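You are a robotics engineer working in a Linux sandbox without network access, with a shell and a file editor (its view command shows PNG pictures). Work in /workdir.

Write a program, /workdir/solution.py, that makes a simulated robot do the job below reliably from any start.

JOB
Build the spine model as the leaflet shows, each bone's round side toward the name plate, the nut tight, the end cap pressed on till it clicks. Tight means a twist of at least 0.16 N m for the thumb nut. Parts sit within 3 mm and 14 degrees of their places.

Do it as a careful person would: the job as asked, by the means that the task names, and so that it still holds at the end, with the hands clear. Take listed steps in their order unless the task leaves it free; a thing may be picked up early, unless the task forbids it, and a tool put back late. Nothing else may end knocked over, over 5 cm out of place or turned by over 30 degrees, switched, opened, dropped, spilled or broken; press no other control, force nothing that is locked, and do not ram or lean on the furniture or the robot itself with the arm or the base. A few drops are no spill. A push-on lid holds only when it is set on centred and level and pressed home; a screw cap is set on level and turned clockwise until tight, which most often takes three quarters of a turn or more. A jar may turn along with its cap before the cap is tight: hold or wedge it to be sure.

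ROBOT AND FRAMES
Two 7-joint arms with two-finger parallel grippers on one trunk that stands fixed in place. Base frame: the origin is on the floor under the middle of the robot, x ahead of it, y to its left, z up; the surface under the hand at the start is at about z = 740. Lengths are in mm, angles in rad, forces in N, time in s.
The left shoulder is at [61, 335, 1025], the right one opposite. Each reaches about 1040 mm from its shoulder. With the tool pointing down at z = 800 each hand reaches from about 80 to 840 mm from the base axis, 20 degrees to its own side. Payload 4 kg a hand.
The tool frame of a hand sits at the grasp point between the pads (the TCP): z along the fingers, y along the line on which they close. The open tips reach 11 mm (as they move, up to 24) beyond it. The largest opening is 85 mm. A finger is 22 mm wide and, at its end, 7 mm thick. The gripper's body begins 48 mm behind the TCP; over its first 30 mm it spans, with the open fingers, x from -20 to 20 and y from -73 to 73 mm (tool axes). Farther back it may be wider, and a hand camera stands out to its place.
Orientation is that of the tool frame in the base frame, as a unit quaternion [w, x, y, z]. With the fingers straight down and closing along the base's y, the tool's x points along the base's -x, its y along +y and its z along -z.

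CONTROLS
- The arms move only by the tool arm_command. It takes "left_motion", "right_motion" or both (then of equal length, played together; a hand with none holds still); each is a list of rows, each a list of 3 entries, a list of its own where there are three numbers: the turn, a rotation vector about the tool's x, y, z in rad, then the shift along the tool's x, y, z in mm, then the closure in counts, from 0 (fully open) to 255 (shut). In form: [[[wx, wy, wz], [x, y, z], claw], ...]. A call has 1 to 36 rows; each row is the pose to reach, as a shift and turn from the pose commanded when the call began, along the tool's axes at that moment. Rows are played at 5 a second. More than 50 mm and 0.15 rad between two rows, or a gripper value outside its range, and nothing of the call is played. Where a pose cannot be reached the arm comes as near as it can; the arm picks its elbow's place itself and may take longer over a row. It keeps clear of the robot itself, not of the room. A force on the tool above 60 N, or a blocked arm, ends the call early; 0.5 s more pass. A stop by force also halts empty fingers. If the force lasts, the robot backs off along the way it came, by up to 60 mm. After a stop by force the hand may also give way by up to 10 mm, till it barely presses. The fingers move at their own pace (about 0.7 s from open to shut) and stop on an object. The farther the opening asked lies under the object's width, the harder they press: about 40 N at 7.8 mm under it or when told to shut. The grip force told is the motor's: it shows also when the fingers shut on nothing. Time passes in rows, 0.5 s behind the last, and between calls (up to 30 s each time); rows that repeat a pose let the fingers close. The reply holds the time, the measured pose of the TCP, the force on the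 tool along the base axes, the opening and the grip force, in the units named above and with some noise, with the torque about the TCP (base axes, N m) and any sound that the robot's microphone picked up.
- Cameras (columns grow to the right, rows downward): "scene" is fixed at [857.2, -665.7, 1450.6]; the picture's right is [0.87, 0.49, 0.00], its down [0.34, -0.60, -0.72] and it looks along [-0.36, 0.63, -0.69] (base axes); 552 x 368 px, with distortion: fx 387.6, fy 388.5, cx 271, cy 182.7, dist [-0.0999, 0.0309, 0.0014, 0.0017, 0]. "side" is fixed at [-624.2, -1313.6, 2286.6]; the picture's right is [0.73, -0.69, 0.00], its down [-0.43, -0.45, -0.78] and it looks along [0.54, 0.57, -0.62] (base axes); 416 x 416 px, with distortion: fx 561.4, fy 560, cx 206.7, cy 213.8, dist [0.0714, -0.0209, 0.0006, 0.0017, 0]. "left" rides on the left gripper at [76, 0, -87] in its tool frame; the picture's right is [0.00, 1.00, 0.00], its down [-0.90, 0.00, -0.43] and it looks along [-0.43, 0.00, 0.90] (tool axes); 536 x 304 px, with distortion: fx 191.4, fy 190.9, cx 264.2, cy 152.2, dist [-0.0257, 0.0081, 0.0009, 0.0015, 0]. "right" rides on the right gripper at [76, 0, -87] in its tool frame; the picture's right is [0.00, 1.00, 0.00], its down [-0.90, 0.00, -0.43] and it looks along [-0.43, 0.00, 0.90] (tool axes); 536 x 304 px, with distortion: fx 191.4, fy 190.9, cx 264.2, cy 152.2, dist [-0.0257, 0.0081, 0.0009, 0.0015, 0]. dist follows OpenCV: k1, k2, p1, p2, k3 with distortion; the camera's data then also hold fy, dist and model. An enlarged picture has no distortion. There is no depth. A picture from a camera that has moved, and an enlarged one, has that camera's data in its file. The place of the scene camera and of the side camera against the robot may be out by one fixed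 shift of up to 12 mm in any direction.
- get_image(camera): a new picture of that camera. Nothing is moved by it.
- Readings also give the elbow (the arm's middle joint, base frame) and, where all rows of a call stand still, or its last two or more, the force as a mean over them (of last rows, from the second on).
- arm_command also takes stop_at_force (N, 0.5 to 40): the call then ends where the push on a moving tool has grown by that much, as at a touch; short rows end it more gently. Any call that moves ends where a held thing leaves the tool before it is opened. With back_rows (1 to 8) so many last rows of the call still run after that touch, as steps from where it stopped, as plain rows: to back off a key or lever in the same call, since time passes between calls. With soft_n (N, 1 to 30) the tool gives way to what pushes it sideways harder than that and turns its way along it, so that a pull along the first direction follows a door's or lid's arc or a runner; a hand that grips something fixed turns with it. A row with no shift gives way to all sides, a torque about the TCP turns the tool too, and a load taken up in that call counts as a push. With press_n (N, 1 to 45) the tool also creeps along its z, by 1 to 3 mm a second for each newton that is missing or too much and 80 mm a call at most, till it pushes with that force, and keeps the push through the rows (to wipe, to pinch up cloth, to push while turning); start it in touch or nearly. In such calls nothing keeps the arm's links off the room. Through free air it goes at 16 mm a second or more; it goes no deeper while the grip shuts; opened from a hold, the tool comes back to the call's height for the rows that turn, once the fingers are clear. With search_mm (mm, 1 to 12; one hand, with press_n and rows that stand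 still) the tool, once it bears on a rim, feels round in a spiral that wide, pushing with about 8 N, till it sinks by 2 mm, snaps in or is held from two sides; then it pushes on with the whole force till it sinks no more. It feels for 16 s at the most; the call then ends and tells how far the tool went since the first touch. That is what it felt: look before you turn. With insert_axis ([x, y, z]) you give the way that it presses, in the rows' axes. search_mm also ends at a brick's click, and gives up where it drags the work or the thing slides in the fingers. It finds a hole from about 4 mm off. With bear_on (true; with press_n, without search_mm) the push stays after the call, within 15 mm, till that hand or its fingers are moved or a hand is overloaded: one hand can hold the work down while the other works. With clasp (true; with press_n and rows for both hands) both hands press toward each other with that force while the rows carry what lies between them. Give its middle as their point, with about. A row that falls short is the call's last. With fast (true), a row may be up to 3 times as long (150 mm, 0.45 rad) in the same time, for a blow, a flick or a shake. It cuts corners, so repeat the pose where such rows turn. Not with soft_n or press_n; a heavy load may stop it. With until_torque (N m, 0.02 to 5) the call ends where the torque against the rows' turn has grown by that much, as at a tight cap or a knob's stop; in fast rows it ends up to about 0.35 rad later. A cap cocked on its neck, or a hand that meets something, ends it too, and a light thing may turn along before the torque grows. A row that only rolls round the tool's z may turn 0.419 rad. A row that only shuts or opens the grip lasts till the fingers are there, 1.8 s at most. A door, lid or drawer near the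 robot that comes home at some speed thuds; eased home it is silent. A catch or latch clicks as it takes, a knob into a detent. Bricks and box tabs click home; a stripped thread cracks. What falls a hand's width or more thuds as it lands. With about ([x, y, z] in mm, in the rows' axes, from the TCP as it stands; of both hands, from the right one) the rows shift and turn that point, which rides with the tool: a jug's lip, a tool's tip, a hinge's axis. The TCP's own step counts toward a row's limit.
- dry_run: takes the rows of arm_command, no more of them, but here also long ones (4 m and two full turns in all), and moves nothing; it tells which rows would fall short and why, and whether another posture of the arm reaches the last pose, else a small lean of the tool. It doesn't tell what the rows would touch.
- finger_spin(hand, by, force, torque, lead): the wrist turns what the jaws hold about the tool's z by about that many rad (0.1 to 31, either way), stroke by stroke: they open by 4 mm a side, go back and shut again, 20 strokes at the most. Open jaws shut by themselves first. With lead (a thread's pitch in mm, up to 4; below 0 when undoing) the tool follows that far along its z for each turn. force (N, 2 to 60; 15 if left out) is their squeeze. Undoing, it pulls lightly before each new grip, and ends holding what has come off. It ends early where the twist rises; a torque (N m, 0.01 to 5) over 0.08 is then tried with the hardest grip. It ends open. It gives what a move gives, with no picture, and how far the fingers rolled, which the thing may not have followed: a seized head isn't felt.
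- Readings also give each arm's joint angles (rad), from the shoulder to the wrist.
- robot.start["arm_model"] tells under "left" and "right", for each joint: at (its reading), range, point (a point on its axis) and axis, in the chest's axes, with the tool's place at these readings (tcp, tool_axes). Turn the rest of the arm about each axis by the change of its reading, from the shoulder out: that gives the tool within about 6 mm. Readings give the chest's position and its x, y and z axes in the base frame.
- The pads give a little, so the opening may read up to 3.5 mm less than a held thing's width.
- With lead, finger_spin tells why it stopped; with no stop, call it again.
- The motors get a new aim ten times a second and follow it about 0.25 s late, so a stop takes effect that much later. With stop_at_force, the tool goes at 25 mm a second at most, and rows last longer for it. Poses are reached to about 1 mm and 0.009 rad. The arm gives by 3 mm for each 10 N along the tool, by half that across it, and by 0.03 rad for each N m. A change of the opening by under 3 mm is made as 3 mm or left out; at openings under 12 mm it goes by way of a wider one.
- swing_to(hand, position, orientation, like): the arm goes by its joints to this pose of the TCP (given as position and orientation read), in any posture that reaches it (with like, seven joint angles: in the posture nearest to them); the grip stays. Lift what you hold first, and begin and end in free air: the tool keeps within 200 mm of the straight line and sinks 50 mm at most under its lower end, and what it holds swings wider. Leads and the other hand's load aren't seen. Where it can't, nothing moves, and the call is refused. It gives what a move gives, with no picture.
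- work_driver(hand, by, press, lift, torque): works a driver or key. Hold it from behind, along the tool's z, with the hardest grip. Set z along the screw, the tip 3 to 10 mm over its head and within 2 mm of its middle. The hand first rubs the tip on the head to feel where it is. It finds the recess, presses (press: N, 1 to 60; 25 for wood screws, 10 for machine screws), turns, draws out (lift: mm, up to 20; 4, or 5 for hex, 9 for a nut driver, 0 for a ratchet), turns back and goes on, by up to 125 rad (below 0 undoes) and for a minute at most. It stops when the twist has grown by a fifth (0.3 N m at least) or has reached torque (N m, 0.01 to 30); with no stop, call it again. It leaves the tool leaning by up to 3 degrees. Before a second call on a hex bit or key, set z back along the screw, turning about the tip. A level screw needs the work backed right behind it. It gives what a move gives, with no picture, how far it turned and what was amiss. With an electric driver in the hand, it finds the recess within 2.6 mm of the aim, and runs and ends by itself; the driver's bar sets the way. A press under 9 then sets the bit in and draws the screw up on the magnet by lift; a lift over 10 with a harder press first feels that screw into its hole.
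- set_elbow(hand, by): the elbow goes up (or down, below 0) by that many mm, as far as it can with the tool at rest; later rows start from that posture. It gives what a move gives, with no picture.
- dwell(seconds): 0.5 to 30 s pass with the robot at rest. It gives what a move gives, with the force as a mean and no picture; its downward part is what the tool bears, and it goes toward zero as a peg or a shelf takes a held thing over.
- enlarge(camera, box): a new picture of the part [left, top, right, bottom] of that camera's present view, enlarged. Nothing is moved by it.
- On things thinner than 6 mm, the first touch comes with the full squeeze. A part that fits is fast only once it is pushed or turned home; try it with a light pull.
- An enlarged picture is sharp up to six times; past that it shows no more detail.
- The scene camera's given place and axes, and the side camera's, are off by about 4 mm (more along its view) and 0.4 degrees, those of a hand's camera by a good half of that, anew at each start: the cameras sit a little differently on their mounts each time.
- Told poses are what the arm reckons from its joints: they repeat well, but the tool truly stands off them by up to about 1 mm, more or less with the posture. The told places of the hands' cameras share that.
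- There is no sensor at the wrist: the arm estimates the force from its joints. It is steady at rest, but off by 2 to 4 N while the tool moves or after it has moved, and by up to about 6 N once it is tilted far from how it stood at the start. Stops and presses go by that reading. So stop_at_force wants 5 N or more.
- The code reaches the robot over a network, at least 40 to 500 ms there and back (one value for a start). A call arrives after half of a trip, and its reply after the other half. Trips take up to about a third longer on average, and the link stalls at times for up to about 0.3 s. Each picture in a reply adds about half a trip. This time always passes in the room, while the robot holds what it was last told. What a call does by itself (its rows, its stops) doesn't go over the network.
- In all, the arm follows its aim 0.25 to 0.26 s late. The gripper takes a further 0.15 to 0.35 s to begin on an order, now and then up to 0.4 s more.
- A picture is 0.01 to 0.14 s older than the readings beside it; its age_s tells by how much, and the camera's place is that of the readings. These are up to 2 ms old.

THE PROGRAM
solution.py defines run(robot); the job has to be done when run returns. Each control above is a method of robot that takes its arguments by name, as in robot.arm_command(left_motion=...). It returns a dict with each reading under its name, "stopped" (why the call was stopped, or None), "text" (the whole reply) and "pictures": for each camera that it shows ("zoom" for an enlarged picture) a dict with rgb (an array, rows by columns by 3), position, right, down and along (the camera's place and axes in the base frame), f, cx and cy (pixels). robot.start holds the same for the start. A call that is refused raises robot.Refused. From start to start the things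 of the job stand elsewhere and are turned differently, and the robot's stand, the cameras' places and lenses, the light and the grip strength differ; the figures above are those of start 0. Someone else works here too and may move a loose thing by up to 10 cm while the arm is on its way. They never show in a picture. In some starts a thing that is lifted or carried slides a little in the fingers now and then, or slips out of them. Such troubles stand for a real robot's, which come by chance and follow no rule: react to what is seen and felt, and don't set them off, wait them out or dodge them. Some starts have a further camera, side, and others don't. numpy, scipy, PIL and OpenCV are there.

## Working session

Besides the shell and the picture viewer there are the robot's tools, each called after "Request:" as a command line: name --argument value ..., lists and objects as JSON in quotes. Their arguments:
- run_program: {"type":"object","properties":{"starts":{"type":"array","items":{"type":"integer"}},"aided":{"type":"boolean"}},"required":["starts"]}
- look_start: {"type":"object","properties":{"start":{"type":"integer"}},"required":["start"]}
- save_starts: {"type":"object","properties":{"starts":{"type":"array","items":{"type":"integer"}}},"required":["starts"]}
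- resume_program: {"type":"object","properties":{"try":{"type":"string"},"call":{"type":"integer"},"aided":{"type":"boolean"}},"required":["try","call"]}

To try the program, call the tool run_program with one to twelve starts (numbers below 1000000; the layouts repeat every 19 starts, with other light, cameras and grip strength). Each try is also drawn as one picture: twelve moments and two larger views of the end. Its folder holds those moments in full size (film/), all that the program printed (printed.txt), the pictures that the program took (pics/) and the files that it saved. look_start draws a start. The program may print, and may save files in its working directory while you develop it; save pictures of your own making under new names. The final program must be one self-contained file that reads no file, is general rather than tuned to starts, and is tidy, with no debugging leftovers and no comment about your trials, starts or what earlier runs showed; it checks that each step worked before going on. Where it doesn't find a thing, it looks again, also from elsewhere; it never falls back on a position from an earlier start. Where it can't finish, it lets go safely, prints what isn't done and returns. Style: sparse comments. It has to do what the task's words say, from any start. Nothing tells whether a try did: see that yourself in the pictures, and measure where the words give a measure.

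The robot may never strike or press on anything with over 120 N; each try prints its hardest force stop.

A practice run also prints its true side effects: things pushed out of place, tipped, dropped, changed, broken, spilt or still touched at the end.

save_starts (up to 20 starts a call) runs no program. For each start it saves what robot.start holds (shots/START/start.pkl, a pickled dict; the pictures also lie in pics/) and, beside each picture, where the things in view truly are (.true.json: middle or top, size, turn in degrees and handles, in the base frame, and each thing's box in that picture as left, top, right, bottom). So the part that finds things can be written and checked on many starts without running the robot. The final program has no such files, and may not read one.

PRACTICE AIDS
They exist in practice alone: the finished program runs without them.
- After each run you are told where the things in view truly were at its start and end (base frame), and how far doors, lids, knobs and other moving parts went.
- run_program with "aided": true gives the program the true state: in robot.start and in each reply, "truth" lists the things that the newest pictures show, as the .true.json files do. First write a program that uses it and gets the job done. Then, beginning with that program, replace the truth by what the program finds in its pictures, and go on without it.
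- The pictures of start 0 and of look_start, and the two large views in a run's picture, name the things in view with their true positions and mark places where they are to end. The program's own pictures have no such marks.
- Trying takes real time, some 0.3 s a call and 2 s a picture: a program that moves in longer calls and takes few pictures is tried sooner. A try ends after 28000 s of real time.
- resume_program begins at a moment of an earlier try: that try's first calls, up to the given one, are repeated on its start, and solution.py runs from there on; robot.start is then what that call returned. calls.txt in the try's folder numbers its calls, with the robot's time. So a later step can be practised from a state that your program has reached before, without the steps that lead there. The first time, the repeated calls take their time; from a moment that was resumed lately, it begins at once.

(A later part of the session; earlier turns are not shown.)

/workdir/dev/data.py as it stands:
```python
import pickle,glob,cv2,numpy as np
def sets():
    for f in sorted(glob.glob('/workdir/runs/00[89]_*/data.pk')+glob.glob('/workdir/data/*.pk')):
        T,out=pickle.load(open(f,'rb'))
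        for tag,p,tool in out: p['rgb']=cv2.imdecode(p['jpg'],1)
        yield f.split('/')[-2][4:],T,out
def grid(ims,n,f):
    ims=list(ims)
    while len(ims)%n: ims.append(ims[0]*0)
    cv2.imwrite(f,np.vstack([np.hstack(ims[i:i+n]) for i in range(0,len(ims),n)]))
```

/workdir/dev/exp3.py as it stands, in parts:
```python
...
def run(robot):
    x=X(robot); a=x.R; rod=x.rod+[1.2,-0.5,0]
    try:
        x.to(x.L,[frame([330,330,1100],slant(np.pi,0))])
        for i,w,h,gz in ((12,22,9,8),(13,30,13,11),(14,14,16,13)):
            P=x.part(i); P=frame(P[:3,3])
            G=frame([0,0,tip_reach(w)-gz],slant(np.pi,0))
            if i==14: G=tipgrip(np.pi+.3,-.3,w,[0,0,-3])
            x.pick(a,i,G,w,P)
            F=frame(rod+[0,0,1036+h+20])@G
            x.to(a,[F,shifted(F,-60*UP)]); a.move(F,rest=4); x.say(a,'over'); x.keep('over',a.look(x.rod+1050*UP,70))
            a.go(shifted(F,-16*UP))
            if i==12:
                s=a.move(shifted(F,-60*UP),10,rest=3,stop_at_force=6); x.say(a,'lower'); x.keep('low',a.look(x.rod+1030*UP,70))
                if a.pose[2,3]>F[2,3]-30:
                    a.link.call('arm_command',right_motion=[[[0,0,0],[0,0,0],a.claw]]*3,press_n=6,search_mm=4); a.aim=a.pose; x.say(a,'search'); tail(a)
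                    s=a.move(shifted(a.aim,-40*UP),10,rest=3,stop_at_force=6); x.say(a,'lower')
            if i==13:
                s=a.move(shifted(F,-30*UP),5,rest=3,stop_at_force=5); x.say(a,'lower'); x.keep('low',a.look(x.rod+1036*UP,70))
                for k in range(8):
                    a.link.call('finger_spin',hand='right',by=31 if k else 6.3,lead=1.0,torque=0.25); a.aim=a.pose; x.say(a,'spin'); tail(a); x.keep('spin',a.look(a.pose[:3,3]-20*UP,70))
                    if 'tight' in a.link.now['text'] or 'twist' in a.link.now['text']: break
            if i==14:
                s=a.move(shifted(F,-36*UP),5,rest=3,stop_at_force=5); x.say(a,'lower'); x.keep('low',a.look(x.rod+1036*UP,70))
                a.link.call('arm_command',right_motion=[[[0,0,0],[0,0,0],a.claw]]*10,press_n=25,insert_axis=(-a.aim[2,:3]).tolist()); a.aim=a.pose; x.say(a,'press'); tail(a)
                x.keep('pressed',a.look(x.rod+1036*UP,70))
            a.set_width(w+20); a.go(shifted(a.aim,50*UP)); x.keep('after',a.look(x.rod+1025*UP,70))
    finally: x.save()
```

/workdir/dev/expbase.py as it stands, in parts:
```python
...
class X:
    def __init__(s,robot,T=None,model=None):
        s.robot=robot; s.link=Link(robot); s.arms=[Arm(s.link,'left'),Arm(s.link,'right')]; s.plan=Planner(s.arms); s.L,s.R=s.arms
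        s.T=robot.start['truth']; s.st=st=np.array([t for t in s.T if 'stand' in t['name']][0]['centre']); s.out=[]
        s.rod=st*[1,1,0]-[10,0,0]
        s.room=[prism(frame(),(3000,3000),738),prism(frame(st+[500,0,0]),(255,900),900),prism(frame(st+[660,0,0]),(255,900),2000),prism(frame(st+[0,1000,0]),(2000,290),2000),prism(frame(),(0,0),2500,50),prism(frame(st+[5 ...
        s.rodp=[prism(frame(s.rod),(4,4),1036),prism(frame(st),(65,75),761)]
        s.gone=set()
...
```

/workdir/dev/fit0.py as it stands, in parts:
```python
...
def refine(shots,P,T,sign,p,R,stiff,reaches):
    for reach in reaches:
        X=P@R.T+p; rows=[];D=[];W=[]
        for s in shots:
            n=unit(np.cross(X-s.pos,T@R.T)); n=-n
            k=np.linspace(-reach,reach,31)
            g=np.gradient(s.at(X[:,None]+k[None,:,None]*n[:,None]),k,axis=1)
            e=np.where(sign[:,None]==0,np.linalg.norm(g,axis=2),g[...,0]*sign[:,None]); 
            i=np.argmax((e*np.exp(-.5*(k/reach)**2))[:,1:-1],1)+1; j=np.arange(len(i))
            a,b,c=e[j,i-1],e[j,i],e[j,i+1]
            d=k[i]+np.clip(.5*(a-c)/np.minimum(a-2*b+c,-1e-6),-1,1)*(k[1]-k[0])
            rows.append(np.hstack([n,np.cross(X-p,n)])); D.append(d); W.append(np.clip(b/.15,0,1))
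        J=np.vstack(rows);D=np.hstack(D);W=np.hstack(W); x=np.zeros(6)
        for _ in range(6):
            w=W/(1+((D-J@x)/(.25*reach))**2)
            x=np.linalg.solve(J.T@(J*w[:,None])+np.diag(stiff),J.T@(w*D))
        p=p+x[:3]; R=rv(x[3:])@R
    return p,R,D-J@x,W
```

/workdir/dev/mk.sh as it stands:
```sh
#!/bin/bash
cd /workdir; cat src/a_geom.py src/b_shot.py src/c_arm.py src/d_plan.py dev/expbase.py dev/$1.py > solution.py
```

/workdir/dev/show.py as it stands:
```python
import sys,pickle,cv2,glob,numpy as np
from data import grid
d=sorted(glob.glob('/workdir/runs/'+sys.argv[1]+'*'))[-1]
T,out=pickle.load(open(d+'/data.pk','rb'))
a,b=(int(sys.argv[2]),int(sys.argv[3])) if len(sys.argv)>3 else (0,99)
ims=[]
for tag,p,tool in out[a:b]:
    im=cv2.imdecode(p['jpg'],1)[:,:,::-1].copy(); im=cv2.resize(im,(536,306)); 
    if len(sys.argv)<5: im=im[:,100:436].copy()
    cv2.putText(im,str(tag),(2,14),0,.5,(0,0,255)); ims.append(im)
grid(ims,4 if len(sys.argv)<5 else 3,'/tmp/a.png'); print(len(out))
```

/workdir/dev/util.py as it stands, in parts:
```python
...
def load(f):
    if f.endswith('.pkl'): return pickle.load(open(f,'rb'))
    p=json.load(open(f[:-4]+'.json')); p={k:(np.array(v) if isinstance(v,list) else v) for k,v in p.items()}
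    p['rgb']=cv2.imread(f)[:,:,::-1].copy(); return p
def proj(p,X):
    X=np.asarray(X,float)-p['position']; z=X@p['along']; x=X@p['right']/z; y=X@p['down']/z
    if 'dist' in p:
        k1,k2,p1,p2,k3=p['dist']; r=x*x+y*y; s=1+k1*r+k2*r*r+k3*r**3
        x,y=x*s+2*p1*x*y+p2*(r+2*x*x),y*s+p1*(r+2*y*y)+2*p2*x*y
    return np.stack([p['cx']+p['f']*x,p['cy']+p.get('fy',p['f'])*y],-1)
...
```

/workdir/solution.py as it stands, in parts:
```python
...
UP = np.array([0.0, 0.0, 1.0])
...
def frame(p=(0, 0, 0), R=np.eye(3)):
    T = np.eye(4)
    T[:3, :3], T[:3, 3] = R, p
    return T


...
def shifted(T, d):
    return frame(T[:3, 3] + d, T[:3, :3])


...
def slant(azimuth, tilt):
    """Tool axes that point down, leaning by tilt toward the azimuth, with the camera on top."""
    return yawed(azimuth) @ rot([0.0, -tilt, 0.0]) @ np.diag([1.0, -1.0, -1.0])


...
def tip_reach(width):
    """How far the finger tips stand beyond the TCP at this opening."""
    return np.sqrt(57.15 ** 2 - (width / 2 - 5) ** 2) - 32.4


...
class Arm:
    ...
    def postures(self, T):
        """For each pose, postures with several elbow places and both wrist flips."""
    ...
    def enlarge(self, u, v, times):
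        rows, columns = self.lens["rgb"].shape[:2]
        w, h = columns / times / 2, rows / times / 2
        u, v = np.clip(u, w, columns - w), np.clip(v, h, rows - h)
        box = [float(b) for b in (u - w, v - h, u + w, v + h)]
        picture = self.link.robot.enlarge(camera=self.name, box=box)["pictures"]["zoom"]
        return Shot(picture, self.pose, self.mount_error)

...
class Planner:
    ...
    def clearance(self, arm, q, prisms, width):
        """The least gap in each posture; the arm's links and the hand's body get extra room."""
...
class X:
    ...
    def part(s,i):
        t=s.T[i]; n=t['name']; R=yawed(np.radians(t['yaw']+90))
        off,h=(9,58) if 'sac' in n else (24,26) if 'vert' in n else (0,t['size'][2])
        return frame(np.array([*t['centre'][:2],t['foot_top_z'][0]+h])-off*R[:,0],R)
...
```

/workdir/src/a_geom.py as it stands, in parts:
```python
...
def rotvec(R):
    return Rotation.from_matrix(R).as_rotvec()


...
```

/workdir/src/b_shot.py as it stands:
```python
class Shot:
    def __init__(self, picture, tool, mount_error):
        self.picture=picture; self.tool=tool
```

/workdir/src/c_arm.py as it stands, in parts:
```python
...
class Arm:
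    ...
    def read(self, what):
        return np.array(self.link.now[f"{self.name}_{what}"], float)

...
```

```bash
cd /workdir && cat > dev/t1.py <<'E'
import pickle,numpy as np,json
from solution import *
class Fake: pass
r=Fake(); r.start=pickle.load(open('shots/15/start.pkl','rb'))
r.start['truth']=json.load(open('shots/15/pics/000_scene.true.json'))['things']
print([t['name'] for t in r.start['truth']])
x=X(r); a=x.R
T=frame(x.part(12)[:3,3])@frame([0,0,tip_reach(22)-8],slant(np.pi,0)); print(T)
i,q=a.postures(shifted(T,80*UP)[None]); print(len(i))
for p in x.room: print(p,x.plan.clearance(a,q,[p],85).round(0))
E
dev/py dev/t1.py
```

```text
['sacrum', 'spinal disc', 'red-tipped vertebra', 'spinal disc', 'yellow-tipped vertebra', 'spinal disc', 'green-tipped vertebra', 'spinal disc', 'blue-tipped vertebra', 'spinal disc', 'purple-tipped vertebra', 'spinal disc', 'steel collar', 'thumb nut', 'end cap', 'spine stand']
[[-1.00000000e+00  1.22464680e-16  0.00000000e+00  7.44000000e+02]
 [ 1.22464680e-16  1.00000000e+00  0.00000000e+00 -2.26000000e+02]
 [ 0.00000000e+00  0.00000000e+00 -1.00000000e+00  7.74434167e+02]
 [ 0.00000000e+00  0.00000000e+00  0.00000000e+00  1.00000000e+00]]
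9
[np.float64(0.0), np.float64(0.0), np.float64(0.0), 3000, 3000, 0.0, 738] [106. 106. 106. 106. 106. 106. 106. 106.  50.]
[np.float64(1060.0), np.float64(-83.0), np.float64(0.0), 255, 900, 0.0, 900] [31. 31. 31. 31. 31. 31. 31. 31. 31.]
[np.float64(1220.0), np.float64(-83.0), np.float64(0.0), 255, 900, 0.0, 2000] [151. 151. 151. 151. 151. 151. 151. 151.  50.]
[np.float64(560.0), np.float64(917.0), np.float64(0.0), 2000, 290, 0.0, 2000] [186. 182. 174. 163. 186. 181. 174. 162.  50.]
[np.float64(0.0), np.float64(0.0), np.float64(0.0), 0, 0, 50, 2500] [186. 182. 174. 163. 186. 181. 174. 162.  50.]
[np.float64(610.0), np.float64(-83.0), np.float64(0.0), 150, 370, 0.0, 747] [97. 97. 97. 97. 97. 97. 97. 97. 50.]
```

```bash
cd /workdir && cat > dev/t1.py <<'E'
from util import *
from data import grid
import os
ims=[]
for s in (0,3,8,15):
    T=json.load(open(f'shots/{s}/pics/000_scene.true.json'))['things']; st=np.array(T[-1]['centre'])
    for c in ('scene','side'):
        f=f'shots/{s}/pics/000_{c}.png'
        if not os.path.exists(f): ims.append(np.zeros((450,660,3),np.uint8)); continue
        p=load(f); k=4; im=cv2.resize(p['rgb'][:,:,::-1],None,fx=k,fy=k,interpolation=cv2.INTER_CUBIC)
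        for (x0,x1,z1) in ((245,345,920),):
            C=np.array([[x0,-200,740],[x0,200,740],[x1,200,z1],[x1,-200,z1]])+st*[1,1,0]
            uv=((proj(p,C)+.5)*k).astype(np.int32); cv2.polylines(im,[uv],True,(0,0,255),1)
        c0=uv.mean(0); w,h=(660,450) if c=='side' else (1320,900)
        im=cv2.getRectSubPix(im,(w,h),tuple(map(float,c0))); ims.append(cv2.resize(im,(660,450)))
grid(ims[:6],2,'/tmp/a.png')
E
dev/py dev/t1.py
```

```text
(no output)
```

View /tmp/a.png

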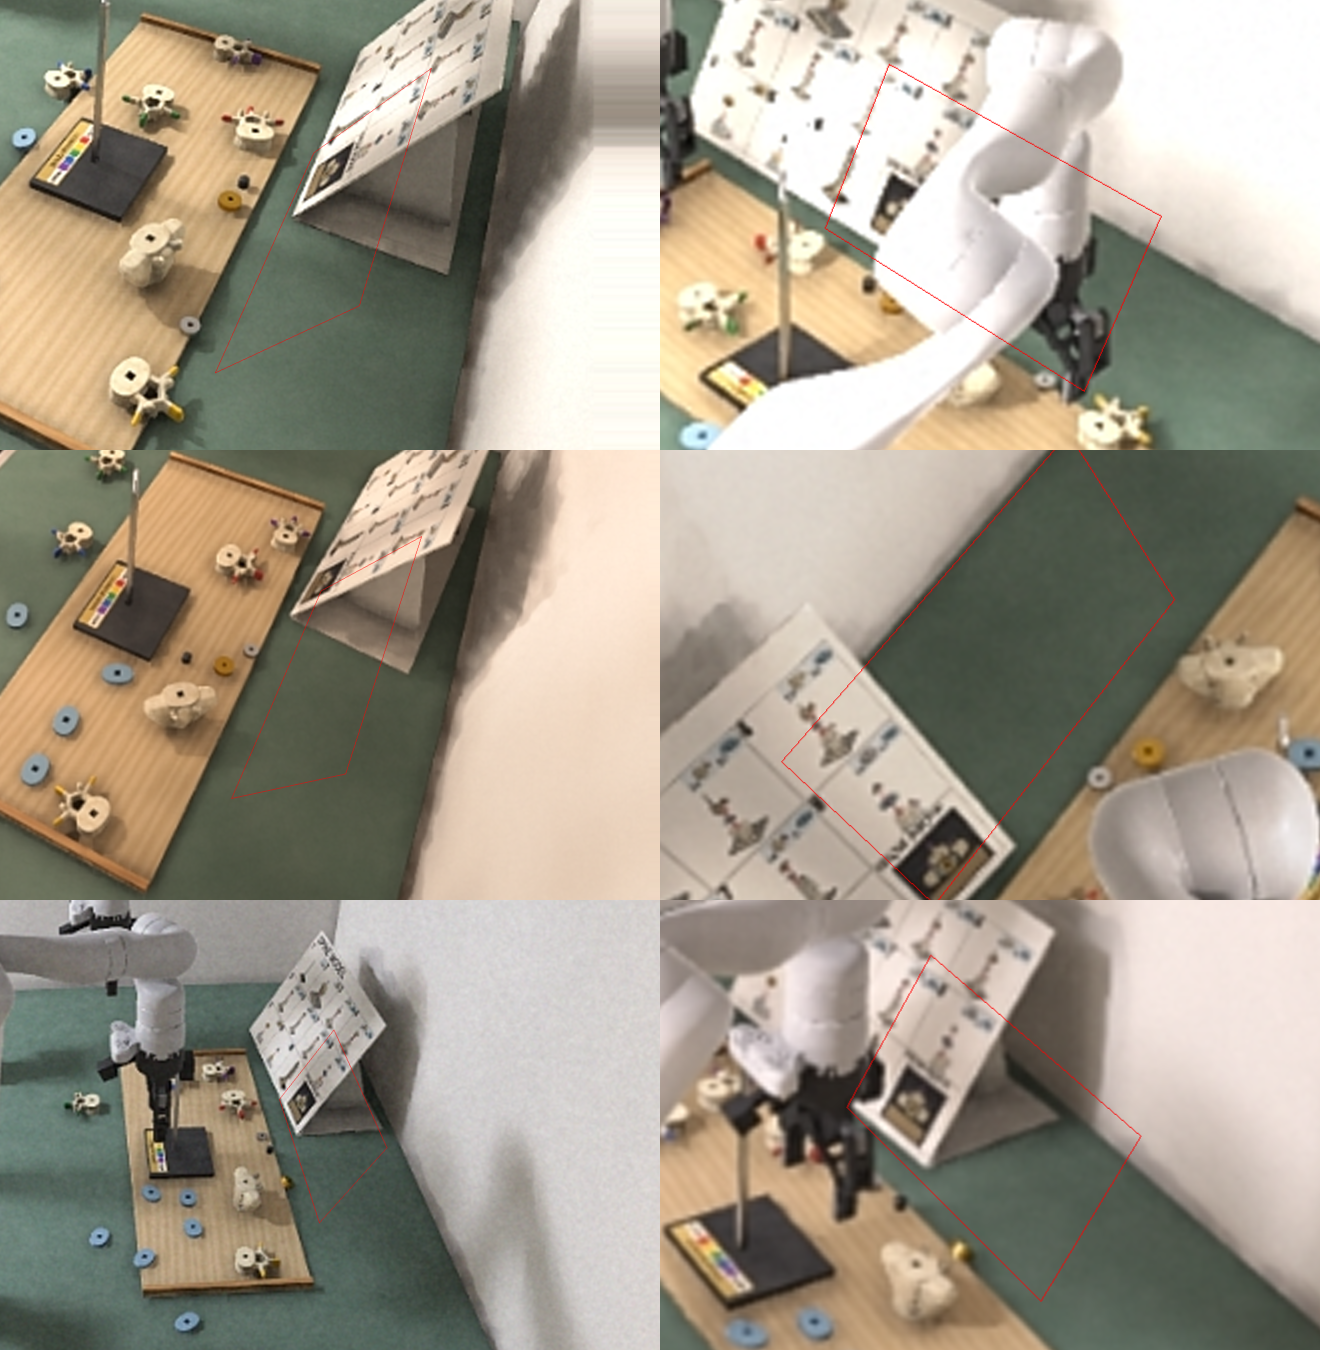

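```bash
cd /workdir && cat > dev/t1.py <<'E'
from util import *
from scipy.optimize import least_squares
def px(s,c,u,v):
    T=json.load(open(f'shots/{s}/pics/000_scene.true.json'))['things']; st=np.array(T[-1]['centre'])
    p=load(f'shots/{s}/pics/000_{c}.png'); C=np.array([[245,-200,740],[245,200,740],[345,200,920],[345,-200,920]])+st*[1,1,0]
    c0=((proj(p,C)+.5)*4).astype(int).mean(0); k=1 if c=='side' else 2
    return p,(c0+k*np.array([u%660-330,v%450-225]))/4-.5,st
for s,a,b in ((3,(292,613),(1015,845)),(3,(465,517),(808,603)),(8,(298,1133),(928,1165)),(8,(386,1025),(1052,937))):
    p,u,st=px(s,'scene',*a); q,w,_=px(s,'side',*b)
    r=least_squares(lambda X:np.r_[proj(p,X)-u,proj(q,X)-w],[800,0,800]); print(s,(r.x-st*[1,1,0]).round(),r.fun.round(1))
for s,a in ((0,(293,215)),(0,(503,90)),(8,(250,1028)),(8,(322,932))):
    p,u,st=px(s,'scene',*a)
    for z in (745,985):
        r=least_squares(lambda X:proj(p,np.r_[X,z])-u,[800,0]); print(s,z,(r.x-st[:2]).round())
E
dev/py dev/t1.py
```

```text
3 [215. 117. 757.] [-0.7  0.1 -0.9 -0.2]
3 [ 360.  114. 1037.] [-4.8  1.2 -5.5 -2.4]
8 [247.  31. 772.] [-0.1  1.  -0.1 -1.1]
8 [ 398.   54. 1015.] [-0.3  1.3 -0.  -1.5]
0 745 [252.  63.]
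0 985 [ 268. -191.]
0 745 [470. 491.]
0 985 [412.  92.]
8 745 [227. 497.]
8 985 [142. 115.]
8 745 [ 534. 1019.]
8 985 [388. 534.]
```

```bash
cd /workdir && sed -i 's/prism(frame(st+\[500,0,0\]),(255,900),900)/*[prism(frame(st+[500+d,0,0]),(500,900),z) for d,z in ((228,775),(240,820),(262,880),(290,1040))]/' dev/expbase.py && dev/mk.sh exp3
```

```text
(no output)
```

Request:
run_program --starts '[15]' --aided true

```text
start 15: the program crashed; ended at 523 s after 73 calls; force stops 0; side effects: spine nut is still touched; spine cap is still touched; picture: runs/016_start15/film.png
truly, at the start (base frame, mm): sacrum middle [677.0, -237.0, 780.0], turned -82.0 degrees; spinal disc middle [482.0, -203.0, 753.0], turned 42.0 degrees; red-tipped vertebra middle [704.0, 114.0, 764.0], turned -144.0 degrees; spinal disc middle [495.0, -300.0, 753.0], turned -97.0 degrees; yellow-tipped vertebra middle [701.0, -393.0, 764.0], turned -2.0 degrees; spinal disc middle [366.0, -364.0, 744.0], turned 165.0 degrees; green-tipped vertebra middle [388.0, 78.0, 755.0], turned -56.0 degrees; spinal disc middle [583.0, -196.0, 753.0], turned -164.0 degrees; blue-tipped vertebra middle [438.0, -85.0, 761.0], turned 89.0 degrees; spinal disc middle [565.0, -300.0, 753.0], turned -81.0 degrees; purple-tipped vertebra middle [689.0, 252.0, 764.0], turned 59.0 degrees; spinal disc middle [565.0, -382.0, 753.0], turned -90.0 degrees; steel collar middle [744.0, -226.0, 753.0], turned 45.0 degrees; thumb nut middle [693.0, -133.0, 755.0], turned -140.0 degrees; end cap middle [751.0, -97.0, 757.0], turned 60.0 degrees; spine stand middle [560.0, -83.0, 892.0], turned -90.0 degrees
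truly, at the end (base frame, mm): sacrum middle [677.0, -237.0, 780.0], turned -82.0 degrees; spinal disc middle [482.0, -203.0, 753.0], turned 42.0 degrees; red-tipped vertebra middle [704.0, 114.0, 764.0], turned -144.0 degrees; spinal disc middle [495.0, -300.0, 753.0], turned -97.0 degrees; yellow-tipped vertebra middle [701.0, -394.0, 764.0], turned -2.0 degrees; spinal disc middle [366.0, -364.0, 744.0], turned 165.0 degrees; green-tipped vertebra middle [388.0, 78.0, 755.0], turned -56.0 degrees; spinal disc middle [583.0, -196.0, 753.0], turned -164.0 degrees; blue-tipped vertebra middle [437.0, -85.0, 760.0], turned 88.0 degrees; spinal disc middle [565.0, -300.0, 753.0], turned -81.0 degrees; purple-tipped vertebra middle [689.0, 252.0, 764.0], turned 59.0 degrees; spinal disc middle [565.0, -382.0, 753.0], turned -90.0 degrees; steel collar middle [552.0, -83.0, 1005.0], turned 45.0 degrees; thumb nut middle [552.0, -83.0, 1024.0], turned -121.0 degrees; end cap middle [552.0, -83.0, 1038.0], turned 59.0 degrees; spine stand middle [560.0, -83.0, 892.0], turned -90.0 degrees
86, 0.02] M [0.19, 0.09, 0.1] w 12.9 0.0 None []
fingers rolled: 12.566
strokes: 5
spin t 286.6 p [ 552.6  -82.  1055.9] F [-0.24, -0.5, -1.28] M [0.09, -0.24, 0.07] w 12.9 0.1 None []
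fingers rolled: 12.566
strokes: 5
spin t 349.0 p [ 551.6  -82.5 1056.4] F [-0.39, -0.87, -1.11] M [0.18, -0.05, 0.04] w 12.9 0.1 None []
fingers rolled: 7.679
strokes: 7
spin t 423.2 p [ 552.7  -82.6 1056.4] F [0.29, -0.68, 0.15] M [0.22, -0.15, 0.12] w 12.9 0.1 None []
fingers rolled: 9.425
strokes: 10
spin t 492.9 p [ 552.5  -82.5 1060.3] F [-0.73, -1.24, 4.06] M [0.17, 0.06, 0.18] w 0.0 30.8 the grip shut on nothing []
fingers rolled: 11.397
strokes: 6
stopped: the grip shut on nothing
spin t 495.3 p [ 552.4  -82.2 1060.3] F [0.25, -0.64, -0.42] M [0.17, 0.05, 0.16] w 0.0 30.4 the jaws are shut, and hold nothing []
fingers rolled: 0.0
strokes: 0
stopped: the jaws are shut, and hold nothing
down t 507.9 p [746.1 -98.9 777.9] F [-0.85, -0.65, 0.4] M [0.21, -0.21, 0.28] w 30.5 0.1 None []
grip t 509.7 p [746.1 -98.9 778. ] F [-0.95, -0.65, 0.47] M [0.18, -0.19, 0.29] w 14.0 30.1 None []
up t 510.9 p [745.6 -98.6 858.1] F [-1.2, -1.6, -1.2] M [0.44, -0.23, 0.23] w 14.0 30.2 None []
over t 517.5 p [ 546.7  -85.3 1085.3] F [0.01, -1.73, -0.74] M [0.2, -0.08, 0.25] w 14.0 30.5 None []
lower t 520.2 p [ 546.5  -84.7 1058.7] F [-0.7, -1.0, 1.7] M [0.21, -0.01, 0.1] w 14.0 29.8 stopped in row 5 (right hand): the force on the tool changed by as much as was asked; the commanded pose now lies on the row's line, as far along as the tool got []
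press t 523.0 p [ 546.6  -84.3 1057.3] F [-4.08, -5.26, 21.17] M [0.34, 0.01, 0.14] w 14.0 29.9 None []
Traceback (most recent call last):
  File "solution.py", line 422, in run
    a.link.call('arm_command',right_motion=[[[0,0,0],[0,0,0],a.claw]]*10,press_n=25,insert_axis=(-a.aim[2,:3]).tolist()); a.aim=a.pose; x.say(a,'press'); tail(a)
                                                                                                                                                          ~~~~^^^
  File "solution.py", line 397, in tail
    def tail(a): print(a.link.now['text'].split('chest axes')[1].split('\n',1)[1])
                       ~~~~~~~~~~~~~~~~~~~~~~~~~~~~~~~~~~~~~~~~~~~~~~~~~~~~~~~^^^
IndexError: list index out of range
```

```bash
cd /workdir && head -24 runs/016_start15/printed.txt; dev/py dev/show.py 016 2 22
```

```text
down t 29.6 p [ 743.9 -226.5  774.5] F [0.7, -0.02, 1.24] M [0.08, -0.04, 0.16] w 37.5 0.0 None []
grip t 32.0 p [ 744.  -226.6  774.7] F [0.64, 0.23, 1.22] M [0.06, -0.03, 0.14] w 22.1 37.2 None []
up t 33.4 p [ 743.5 -225.2  854.6] F [1.0, -1.4, 0.5] M [0.32, 0.09, 0.02] w 22.1 37.0 None []
over t 39.5 p [ 551.1  -83.3 1081.2] F [0.4, 0.17, -0.32] M [-0.01, 0.07, 0.17] w 22.1 37.4 None []
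lower t 43.2 p [ 551.3  -82.5 1026.5] F [-0.1, -1.0, 1.5] M [0.21, -0.18, 0.13] w 22.1 37.1 stopped in row 6 (right hand): the force on the tool changed by as much as was asked; the commanded pose now lies on the row's line, as far along as the tool got []
down t 55.5 p [ 692.6 -133.   774.7] F [0.63, -0.32, 0.49] M [0.23, 0.06, 0.27] w 45.6 0.0 None []
grip t 57.7 p [ 692.7 -132.9  775. ] F [0.8, -0.35, 0.5] M [0.23, 0.07, 0.26] w 29.7 33.8 None []
up t 58.9 p [ 692.8 -133.3  855. ] F [-0.1, -0.3, -2.2] M [0.18, 0.04, -0.06] w 29.7 33.7 None []
over t 64.1 p [ 551.   -83.3 1081.7] F [-0.25, -1.02, -1.36] M [0.04, 0.09, 0.12] w 29.7 33.9 None []
lower t 67.0 p [ 551.3  -83.2 1051.9] F [2.18, 0.61, -0.48] M [0.21, 0.0, 0.03] w 29.7 33.2 None []
spin t 99.7 p [ 552.1  -82.7 1052. ] F [0.02, -2.01, -0.16] M [0.48, -0.09, 0.23] w 44.5 0.0 None []
fingers rolled: 6.301
strokes: 4
spin t 165.5 p [ 552.   -82.6 1055.2] F [-0.01, 0.01, -0.86] M [0.14, 0.02, 0.08] w 12.9 0.0 None []
fingers rolled: 14.661
strokes: 6
spin t 225.1 p [ 552.4  -82.5 1056.3] F [1.15, -0.86, 0.02] M [0.19, 0.09, 0.1] w 12.9 0.0 None []
fingers rolled: 12.566
strokes: 5
spin t 286.6 p [ 552.6  -82.  1055.9] F [-0.24, -0.5, -1.28] M [0.09, -0.24, 0.07] w 12.9 0.1 None []
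fingers rolled: 12.566
strokes: 5
spin t 349.0 p [ 551.6  -82.5 1056.4] F [-0.39, -0.87, -1.11] M [0.18, -0.05, 0.04] w 12.9 0.1 None []
fingers rolled: 7.679
22
```

View /tmp/a.png

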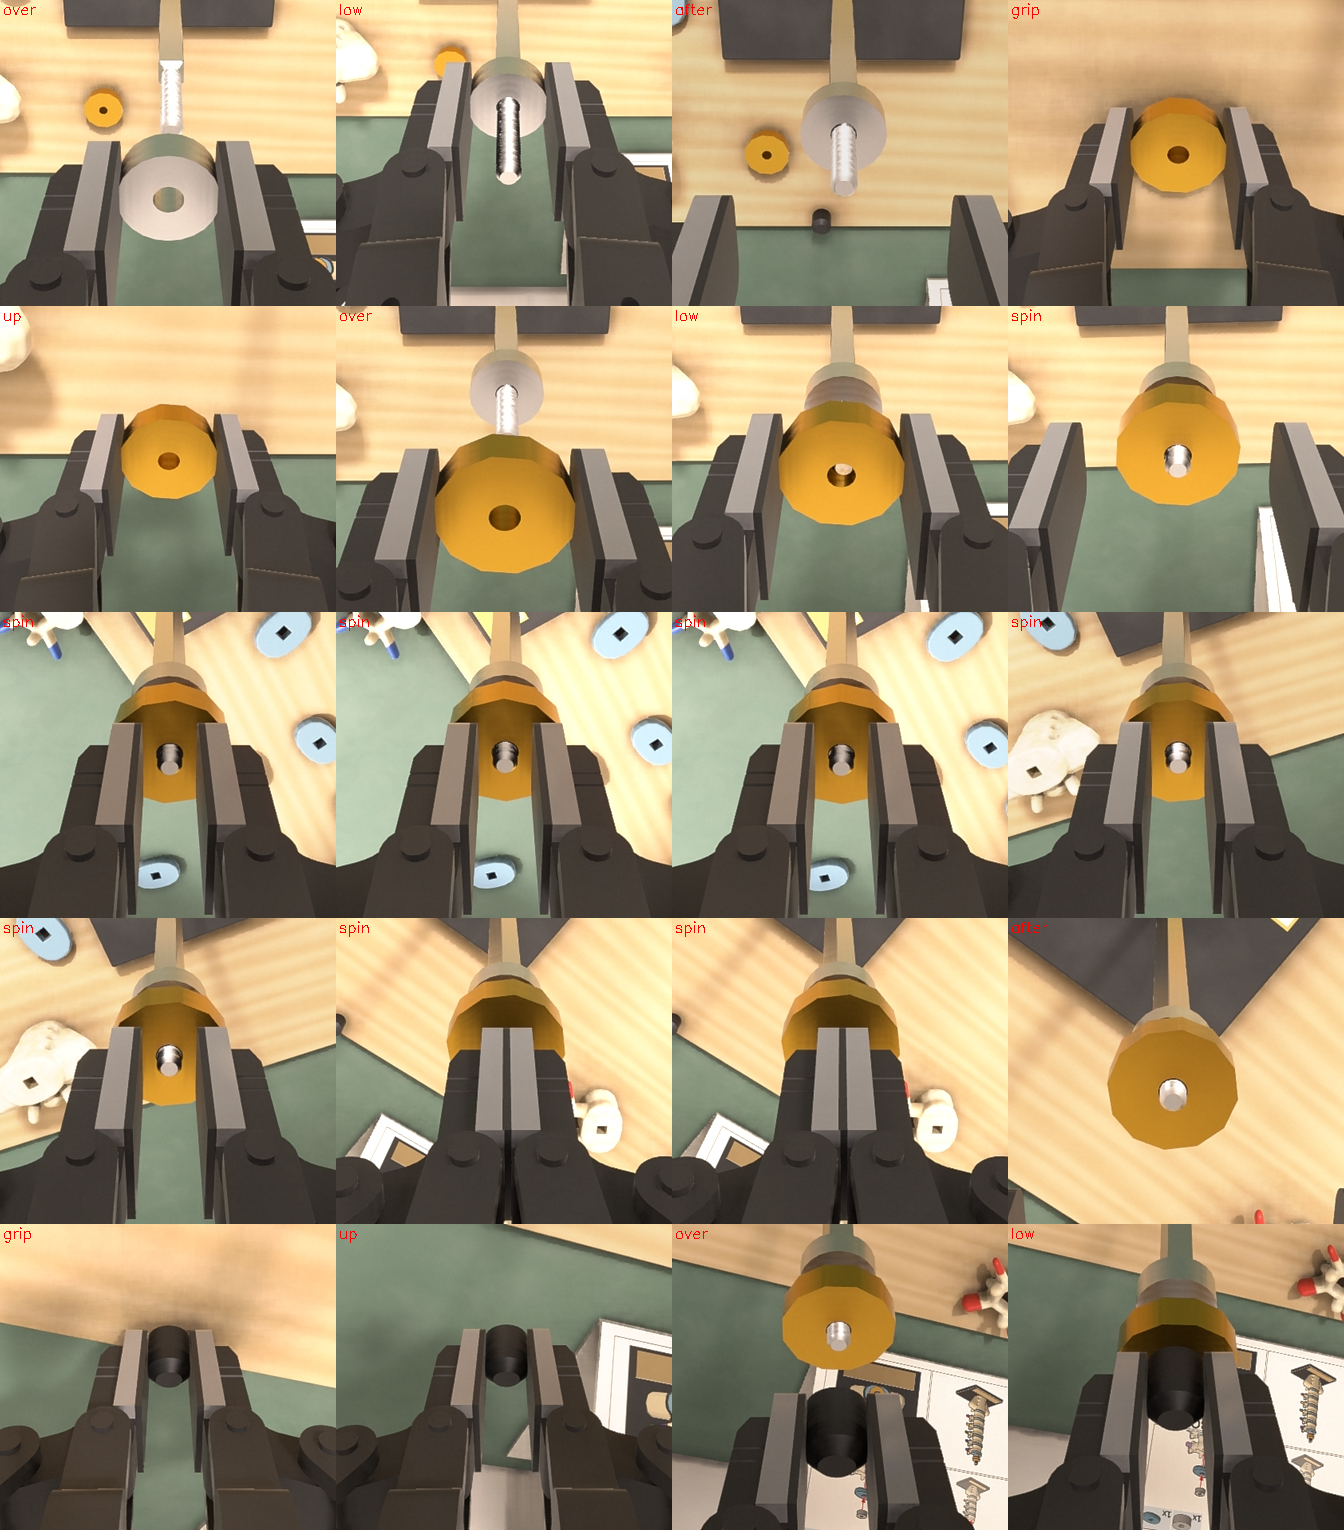

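```bash
cd /workdir && python3 - <<'E'
s=open('dev/exp3.py').read()
s=s.replace("print(a.link.now['text'].split('chest axes')[1].split('\\n',1)[1])","print(a.link.now['text'].split('chest axes')[1].split('\\n')[1:], [k for k in a.link.now if 'left' not in k and 'right' not in k][1:])")
s=s.replace("shifted(F,-30*UP),5","shifted(F,-50*UP),5").replace("range(8)","range(6)").replace("by=31 if k else 6.3","by=6.3").replace("shifted(F,-36*UP),5","shifted(F,-46*UP),5")
open('dev/exp3.py','w').write(s)
E
dev/mk.sh exp3
```

```text
(no output)
```

Request:
run_program --starts '[15]' --aided true

```text
start 15: the program crashed; ended at 309 s after 73 calls; force stops 0; side effects: none; picture: runs/017_start15/film.png
truly, at the start (base frame, mm): sacrum middle [677.0, -237.0, 780.0], turned -82.0 degrees; spinal disc middle [482.0, -203.0, 753.0], turned 42.0 degrees; red-tipped vertebra middle [704.0, 114.0, 764.0], turned -144.0 degrees; spinal disc middle [495.0, -300.0, 753.0], turned -97.0 degrees; yellow-tipped vertebra middle [701.0, -393.0, 764.0], turned -2.0 degrees; spinal disc middle [366.0, -364.0, 744.0], turned 165.0 degrees; green-tipped vertebra middle [388.0, 78.0, 755.0], turned -56.0 degrees; spinal disc middle [583.0, -196.0, 753.0], turned -164.0 degrees; blue-tipped vertebra middle [438.0, -85.0, 761.0], turned 89.0 degrees; spinal disc middle [565.0, -300.0, 753.0], turned -81.0 degrees; purple-tipped vertebra middle [689.0, 252.0, 764.0], turned 59.0 degrees; spinal disc middle [565.0, -382.0, 753.0], turned -90.0 degrees; steel collar middle [744.0, -226.0, 753.0], turned 45.0 degrees; thumb nut middle [693.0, -133.0, 755.0], turned -140.0 degrees; end cap middle [751.0, -97.0, 757.0], turned 60.0 degrees; spine stand middle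 [560.0, -83.0, 892.0], turned -90.0 degrees
truly, at the end (base frame, mm): sacrum middle [677.0, -237.0, 780.0], turned -82.0 degrees; spinal disc middle [482.0, -203.0, 753.0], turned 42.0 degrees; red-tipped vertebra middle [704.0, 114.0, 764.0], turned -144.0 degrees; spinal disc middle [495.0, -300.0, 753.0], turned -97.0 degrees; yellow-tipped vertebra middle [701.0, -394.0, 764.0], turned -2.0 degrees; spinal disc middle [366.0, -364.0, 744.0], turned 165.0 degrees; green-tipped vertebra middle [388.0, 78.0, 755.0], turned -56.0 degrees; spinal disc middle [583.0, -196.0, 753.0], turned -164.0 degrees; blue-tipped vertebra middle [437.0, -85.0, 760.0], turned 88.0 degrees; spinal disc middle [565.0, -300.0, 753.0], turned -81.0 degrees; purple-tipped vertebra middle [689.0, 252.0, 764.0], turned 59.0 degrees; spinal disc middle [565.0, -382.0, 753.0], turned -90.0 degrees; steel collar middle [552.0, -83.0, 1005.0], turned 45.0 degrees; thumb nut middle [552.0, -83.0, 1018.0], turned -135.0 degrees; end cap middle [552.0, -83.0, 1036.0], turned 58.0 degrees; spine stand middle [560.0, -83.0, 892.0], turned -90.0 degrees
t 167.2 p [ 552.4  -82.3 1042.2] F [0.06, -1.5, -1.04] M [0.34, 0.1, 0.03] w 44.8 0.1 None []
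['fingers rolled: 6.301', 'strokes: 4'] ['text', 't', 'chest position', 'chest axes', 'fingers rolled', 'strokes', 'truth', 'pictures']
spin t 200.6 p [ 552.2  -82.4 1041.3] F [0.86, -0.23, -1.09] M [0.15, 0.1, 0.23] w 44.5 0.0 None []
['fingers rolled: 6.301', 'strokes: 4'] ['text', 't', 'chest position', 'chest axes', 'fingers rolled', 'strokes', 'truth', 'pictures']
spin t 234.3 p [ 552.7  -82.  1040.3] F [1.25, -0.05, -0.02] M [-0.14, 0.32, 0.14] w 44.0 0.1 None []
['fingers rolled: 6.301', 'strokes: 4'] ['text', 't', 'chest position', 'chest axes', 'fingers rolled', 'strokes', 'truth', 'pictures']
spin t 275.5 p [ 552.4  -82.3 1040.4] F [-0.1, -0.26, -1.32] M [0.2, -0.07, 0.13] w 42.0 0.1 the twist at the wrist rose to the torque asked for []
['fingers rolled: 5.952', 'strokes: 5', 'stopped: the twist at the wrist rose to the torque asked for'] ['text', 't', 'chest position', 'chest axes', 'fingers rolled', 'strokes', 'truth', 'pictures']
down t 290.5 p [746.2 -99.1 778.5] F [0.17, -1.99, 1.54] M [0.4, 0.1, 0.19] w 30.0 0.1 None []
grip t 292.2 p [746.7 -98.  778.5] F [0.08, -2.19, 1.02] M [0.44, 0.03, 0.19] w 14.0 26.5 None []
up t 293.4 p [746.4 -98.9 858.4] F [-1.5, -0.9, -0.7] M [0.17, -0.16, 0.09] w 14.0 26.4 None []
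over t 299.8 p [ 546.9  -85.3 1084.9] F [-1.26, -2.29, -0.54] M [0.36, -0.32, 0.37] w 14.0 26.8 None []
lower t 302.4 p [ 547.   -84.3 1057.6] F [0.4, -0.6, 2.5] M [0.26, -0.18, 0.29] w 14.0 26.2 stopped in row 5 (right hand): the force on the tool changed by as much as was asked; the commanded pose now lies on the row's line, as far along as the tool got []
press t 305.3 p [ 547.5  -83.7 1052. ] F [-1.89, -2.2, 19.47] M [0.45, -0.24, 0.28] w 14.0 27.2 None []
[] ['text', 't', 'chest position', 'chest axes', 'truth', 'pictures']
Traceback (most recent call last):
  File "solution.py", line 424, in run
    a.set_width(w+20); a.go(shifted(a.aim,50*UP)); x.keep('after',a.look(x.rod+1025*UP,70))
                       ~~~~^^^^^^^^^^^^^^^^^^^^^^
  File "solution.py", line 233, in go
    raise Trouble(f"the {self.name} hand did not arrive ({stopped or 'out of reach'})")
<run_path>.Trouble: the right hand did not arrive (out of reach)
```

```bash
cd /workdir && sed -n '9,16p' runs/017_start15/printed.txt | cut -c1-220; tail -6 runs/017_start15/calls.txt | cut -c1-400; dev/py dev/show.py 017 8 22
```

```text
over t 64.8 p [ 551.4  -83.5 1081.7] F [0.08, -0.48, -0.11] M [0.08, -0.07, -0.02] w 29.7 33.3 None []
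lower t 67.8 p [ 551.5  -82.6 1042.8] F [2.5, 1.2, 0.9] M [0.42, -0.06, 0.2] w 29.7 33.3 stopped in row 6 (right hand): the force on the tool changed by as much as was asked; the commanded pose now lies on the row's line
spin t 100.3 p [ 552.2  -82.5 1042.7] F [0.1, -0.66, -0.91] M [0.1, -0.17, 0.11] w 44.8 0.0 None []
['fingers rolled: 6.301', 'strokes: 4'] ['text', 't', 'chest position', 'chest axes', 'fingers rolled', 'strokes', 'truth', 'pictures']
spin t 133.4 p [ 552.3  -82.5 1042.4] F [0.73, -1.07, -1.3] M [0.27, 0.15, 0.18] w 44.8 0.1 None []
['fingers rolled: 6.301', 'strokes: 4'] ['text', 't', 'chest position', 'chest axes', 'fingers rolled', 'strokes', 'truth', 'pictures']
spin t 167.2 p [ 552.4  -82.3 1042.2] F [0.06, -1.5, -1.04] M [0.34, 0.1, 0.03] w 44.8 0.1 None []
['fingers rolled: 6.301', 'strokes: 4'] ['text', 't', 'chest position', 'chest axes', 'fingers rolled', 'strokes', 'truth', 'pictures']
68 302.4 s arm_command
69 302.6 s enlarge
70 305.3 s arm_command
71 305.4 s enlarge
72 307.7 s arm_command
73 308.8 s arm_command
21
```

View /tmp/a.png

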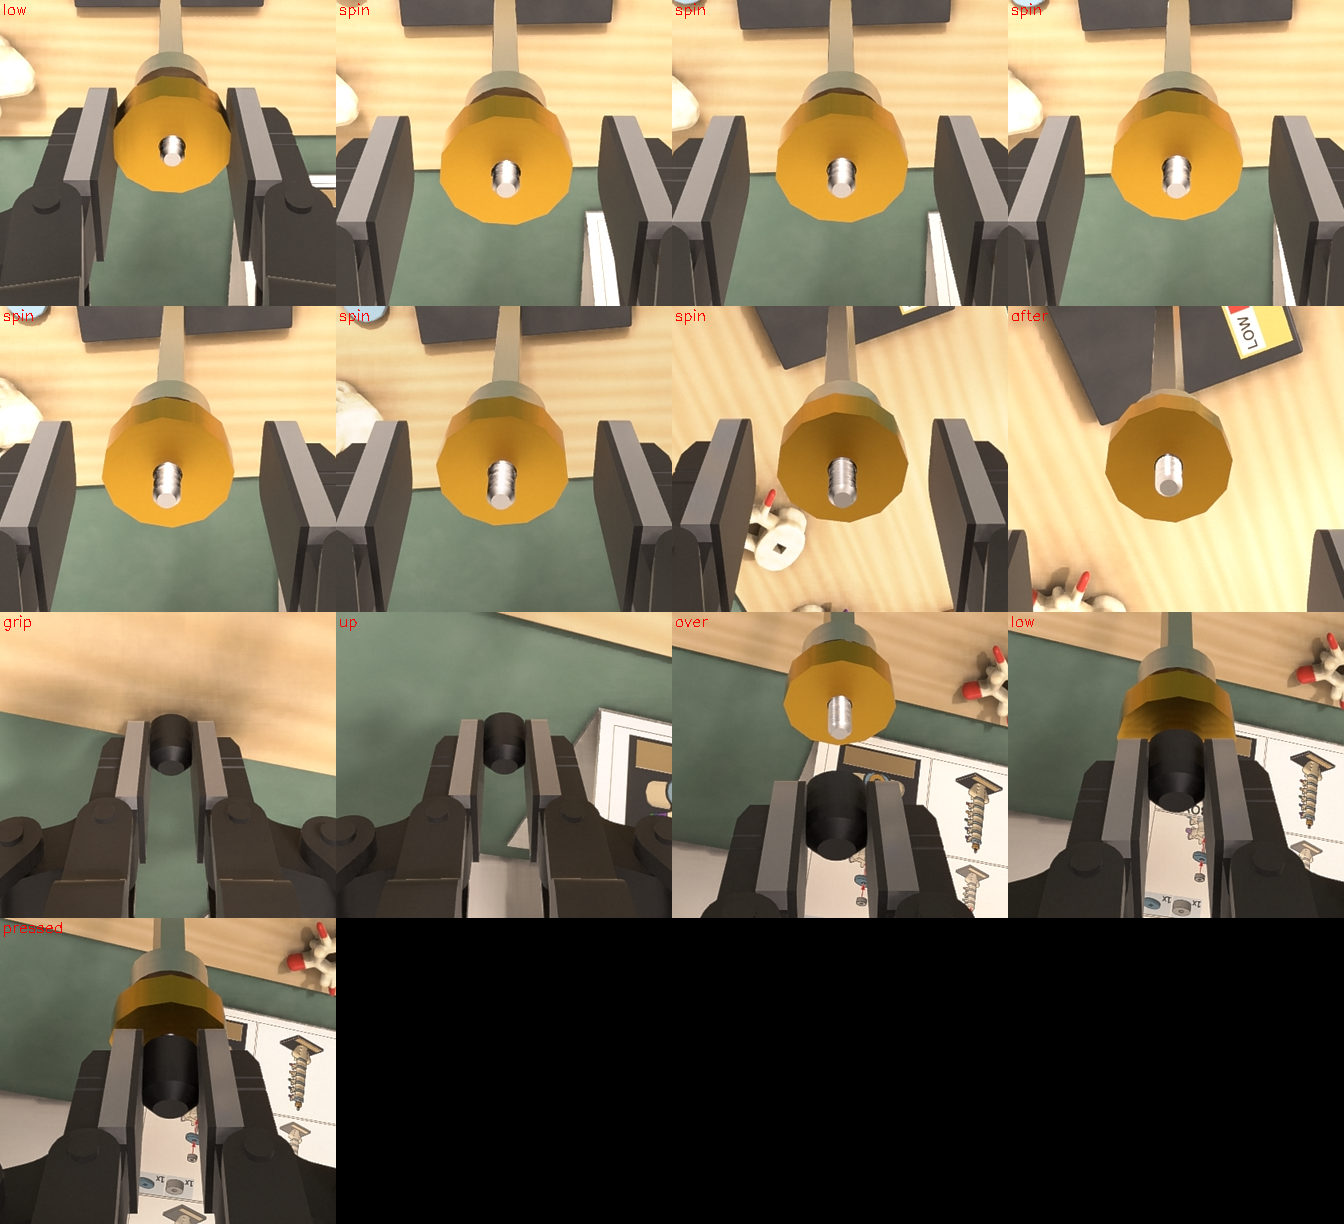

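```bash
cd /workdir && cat > dev/exp4.py <<'E'
def run(robot):
    def cmd(rows,**k):
        r=robot.arm_command(right_motion=rows,**k); print(r['right_position'],r['right_orientation'],r.get('right_mean force'),r['right_grip_width'],r['text'].split('chest axes')[1].split('\n')[1:],[k for k in r if 'left' not in k and 'right' not in k]); return r
    try: print(open('/workdir/shots/15/start.pkl','rb'))
    except Exception as e: print(e)
    r=robot.start; R=Rotation.from_quat(np.roll(r['right_orientation'],-1)).as_matrix()
    cmd([[[0,0,0],[0,0,0],150]]*3)
    turn=rotvec(R.T@slant(np.pi+.3,0))
    d=R.T@(np.array([552,-82.5,1044+25+12])-r['right_position'])
    cmd([[[0,0,0],(R.T@[0,0,25]).tolist(),150]]+[[(turn*i/3).tolist(),d.tolist(),150] for i in (1,2,3)])
    cmd([[[0,0,0],[0,0,0],255]]*3)
    cmd([[[0,0,0],[0,0,5*i],255] for i in (1,2,3,4)],stop_at_force=6)
    for f in (15,25,35,45):
        cmd([[[0,0,0],[0,0,0],255]]*10,press_n=f)
    robot.enlarge(camera='right',box=[200,150,330,250])
    cmd([[[0,0,0],[0,0,-40],255]]*3)
    cmd([[[0,0,0],[0,0,0],0]]*3)
    robot.enlarge(camera='right',box=[200,130,330,210])
E
cat src/a_geom.py dev/exp4.py > solution.py
```

```text
(no output)
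```

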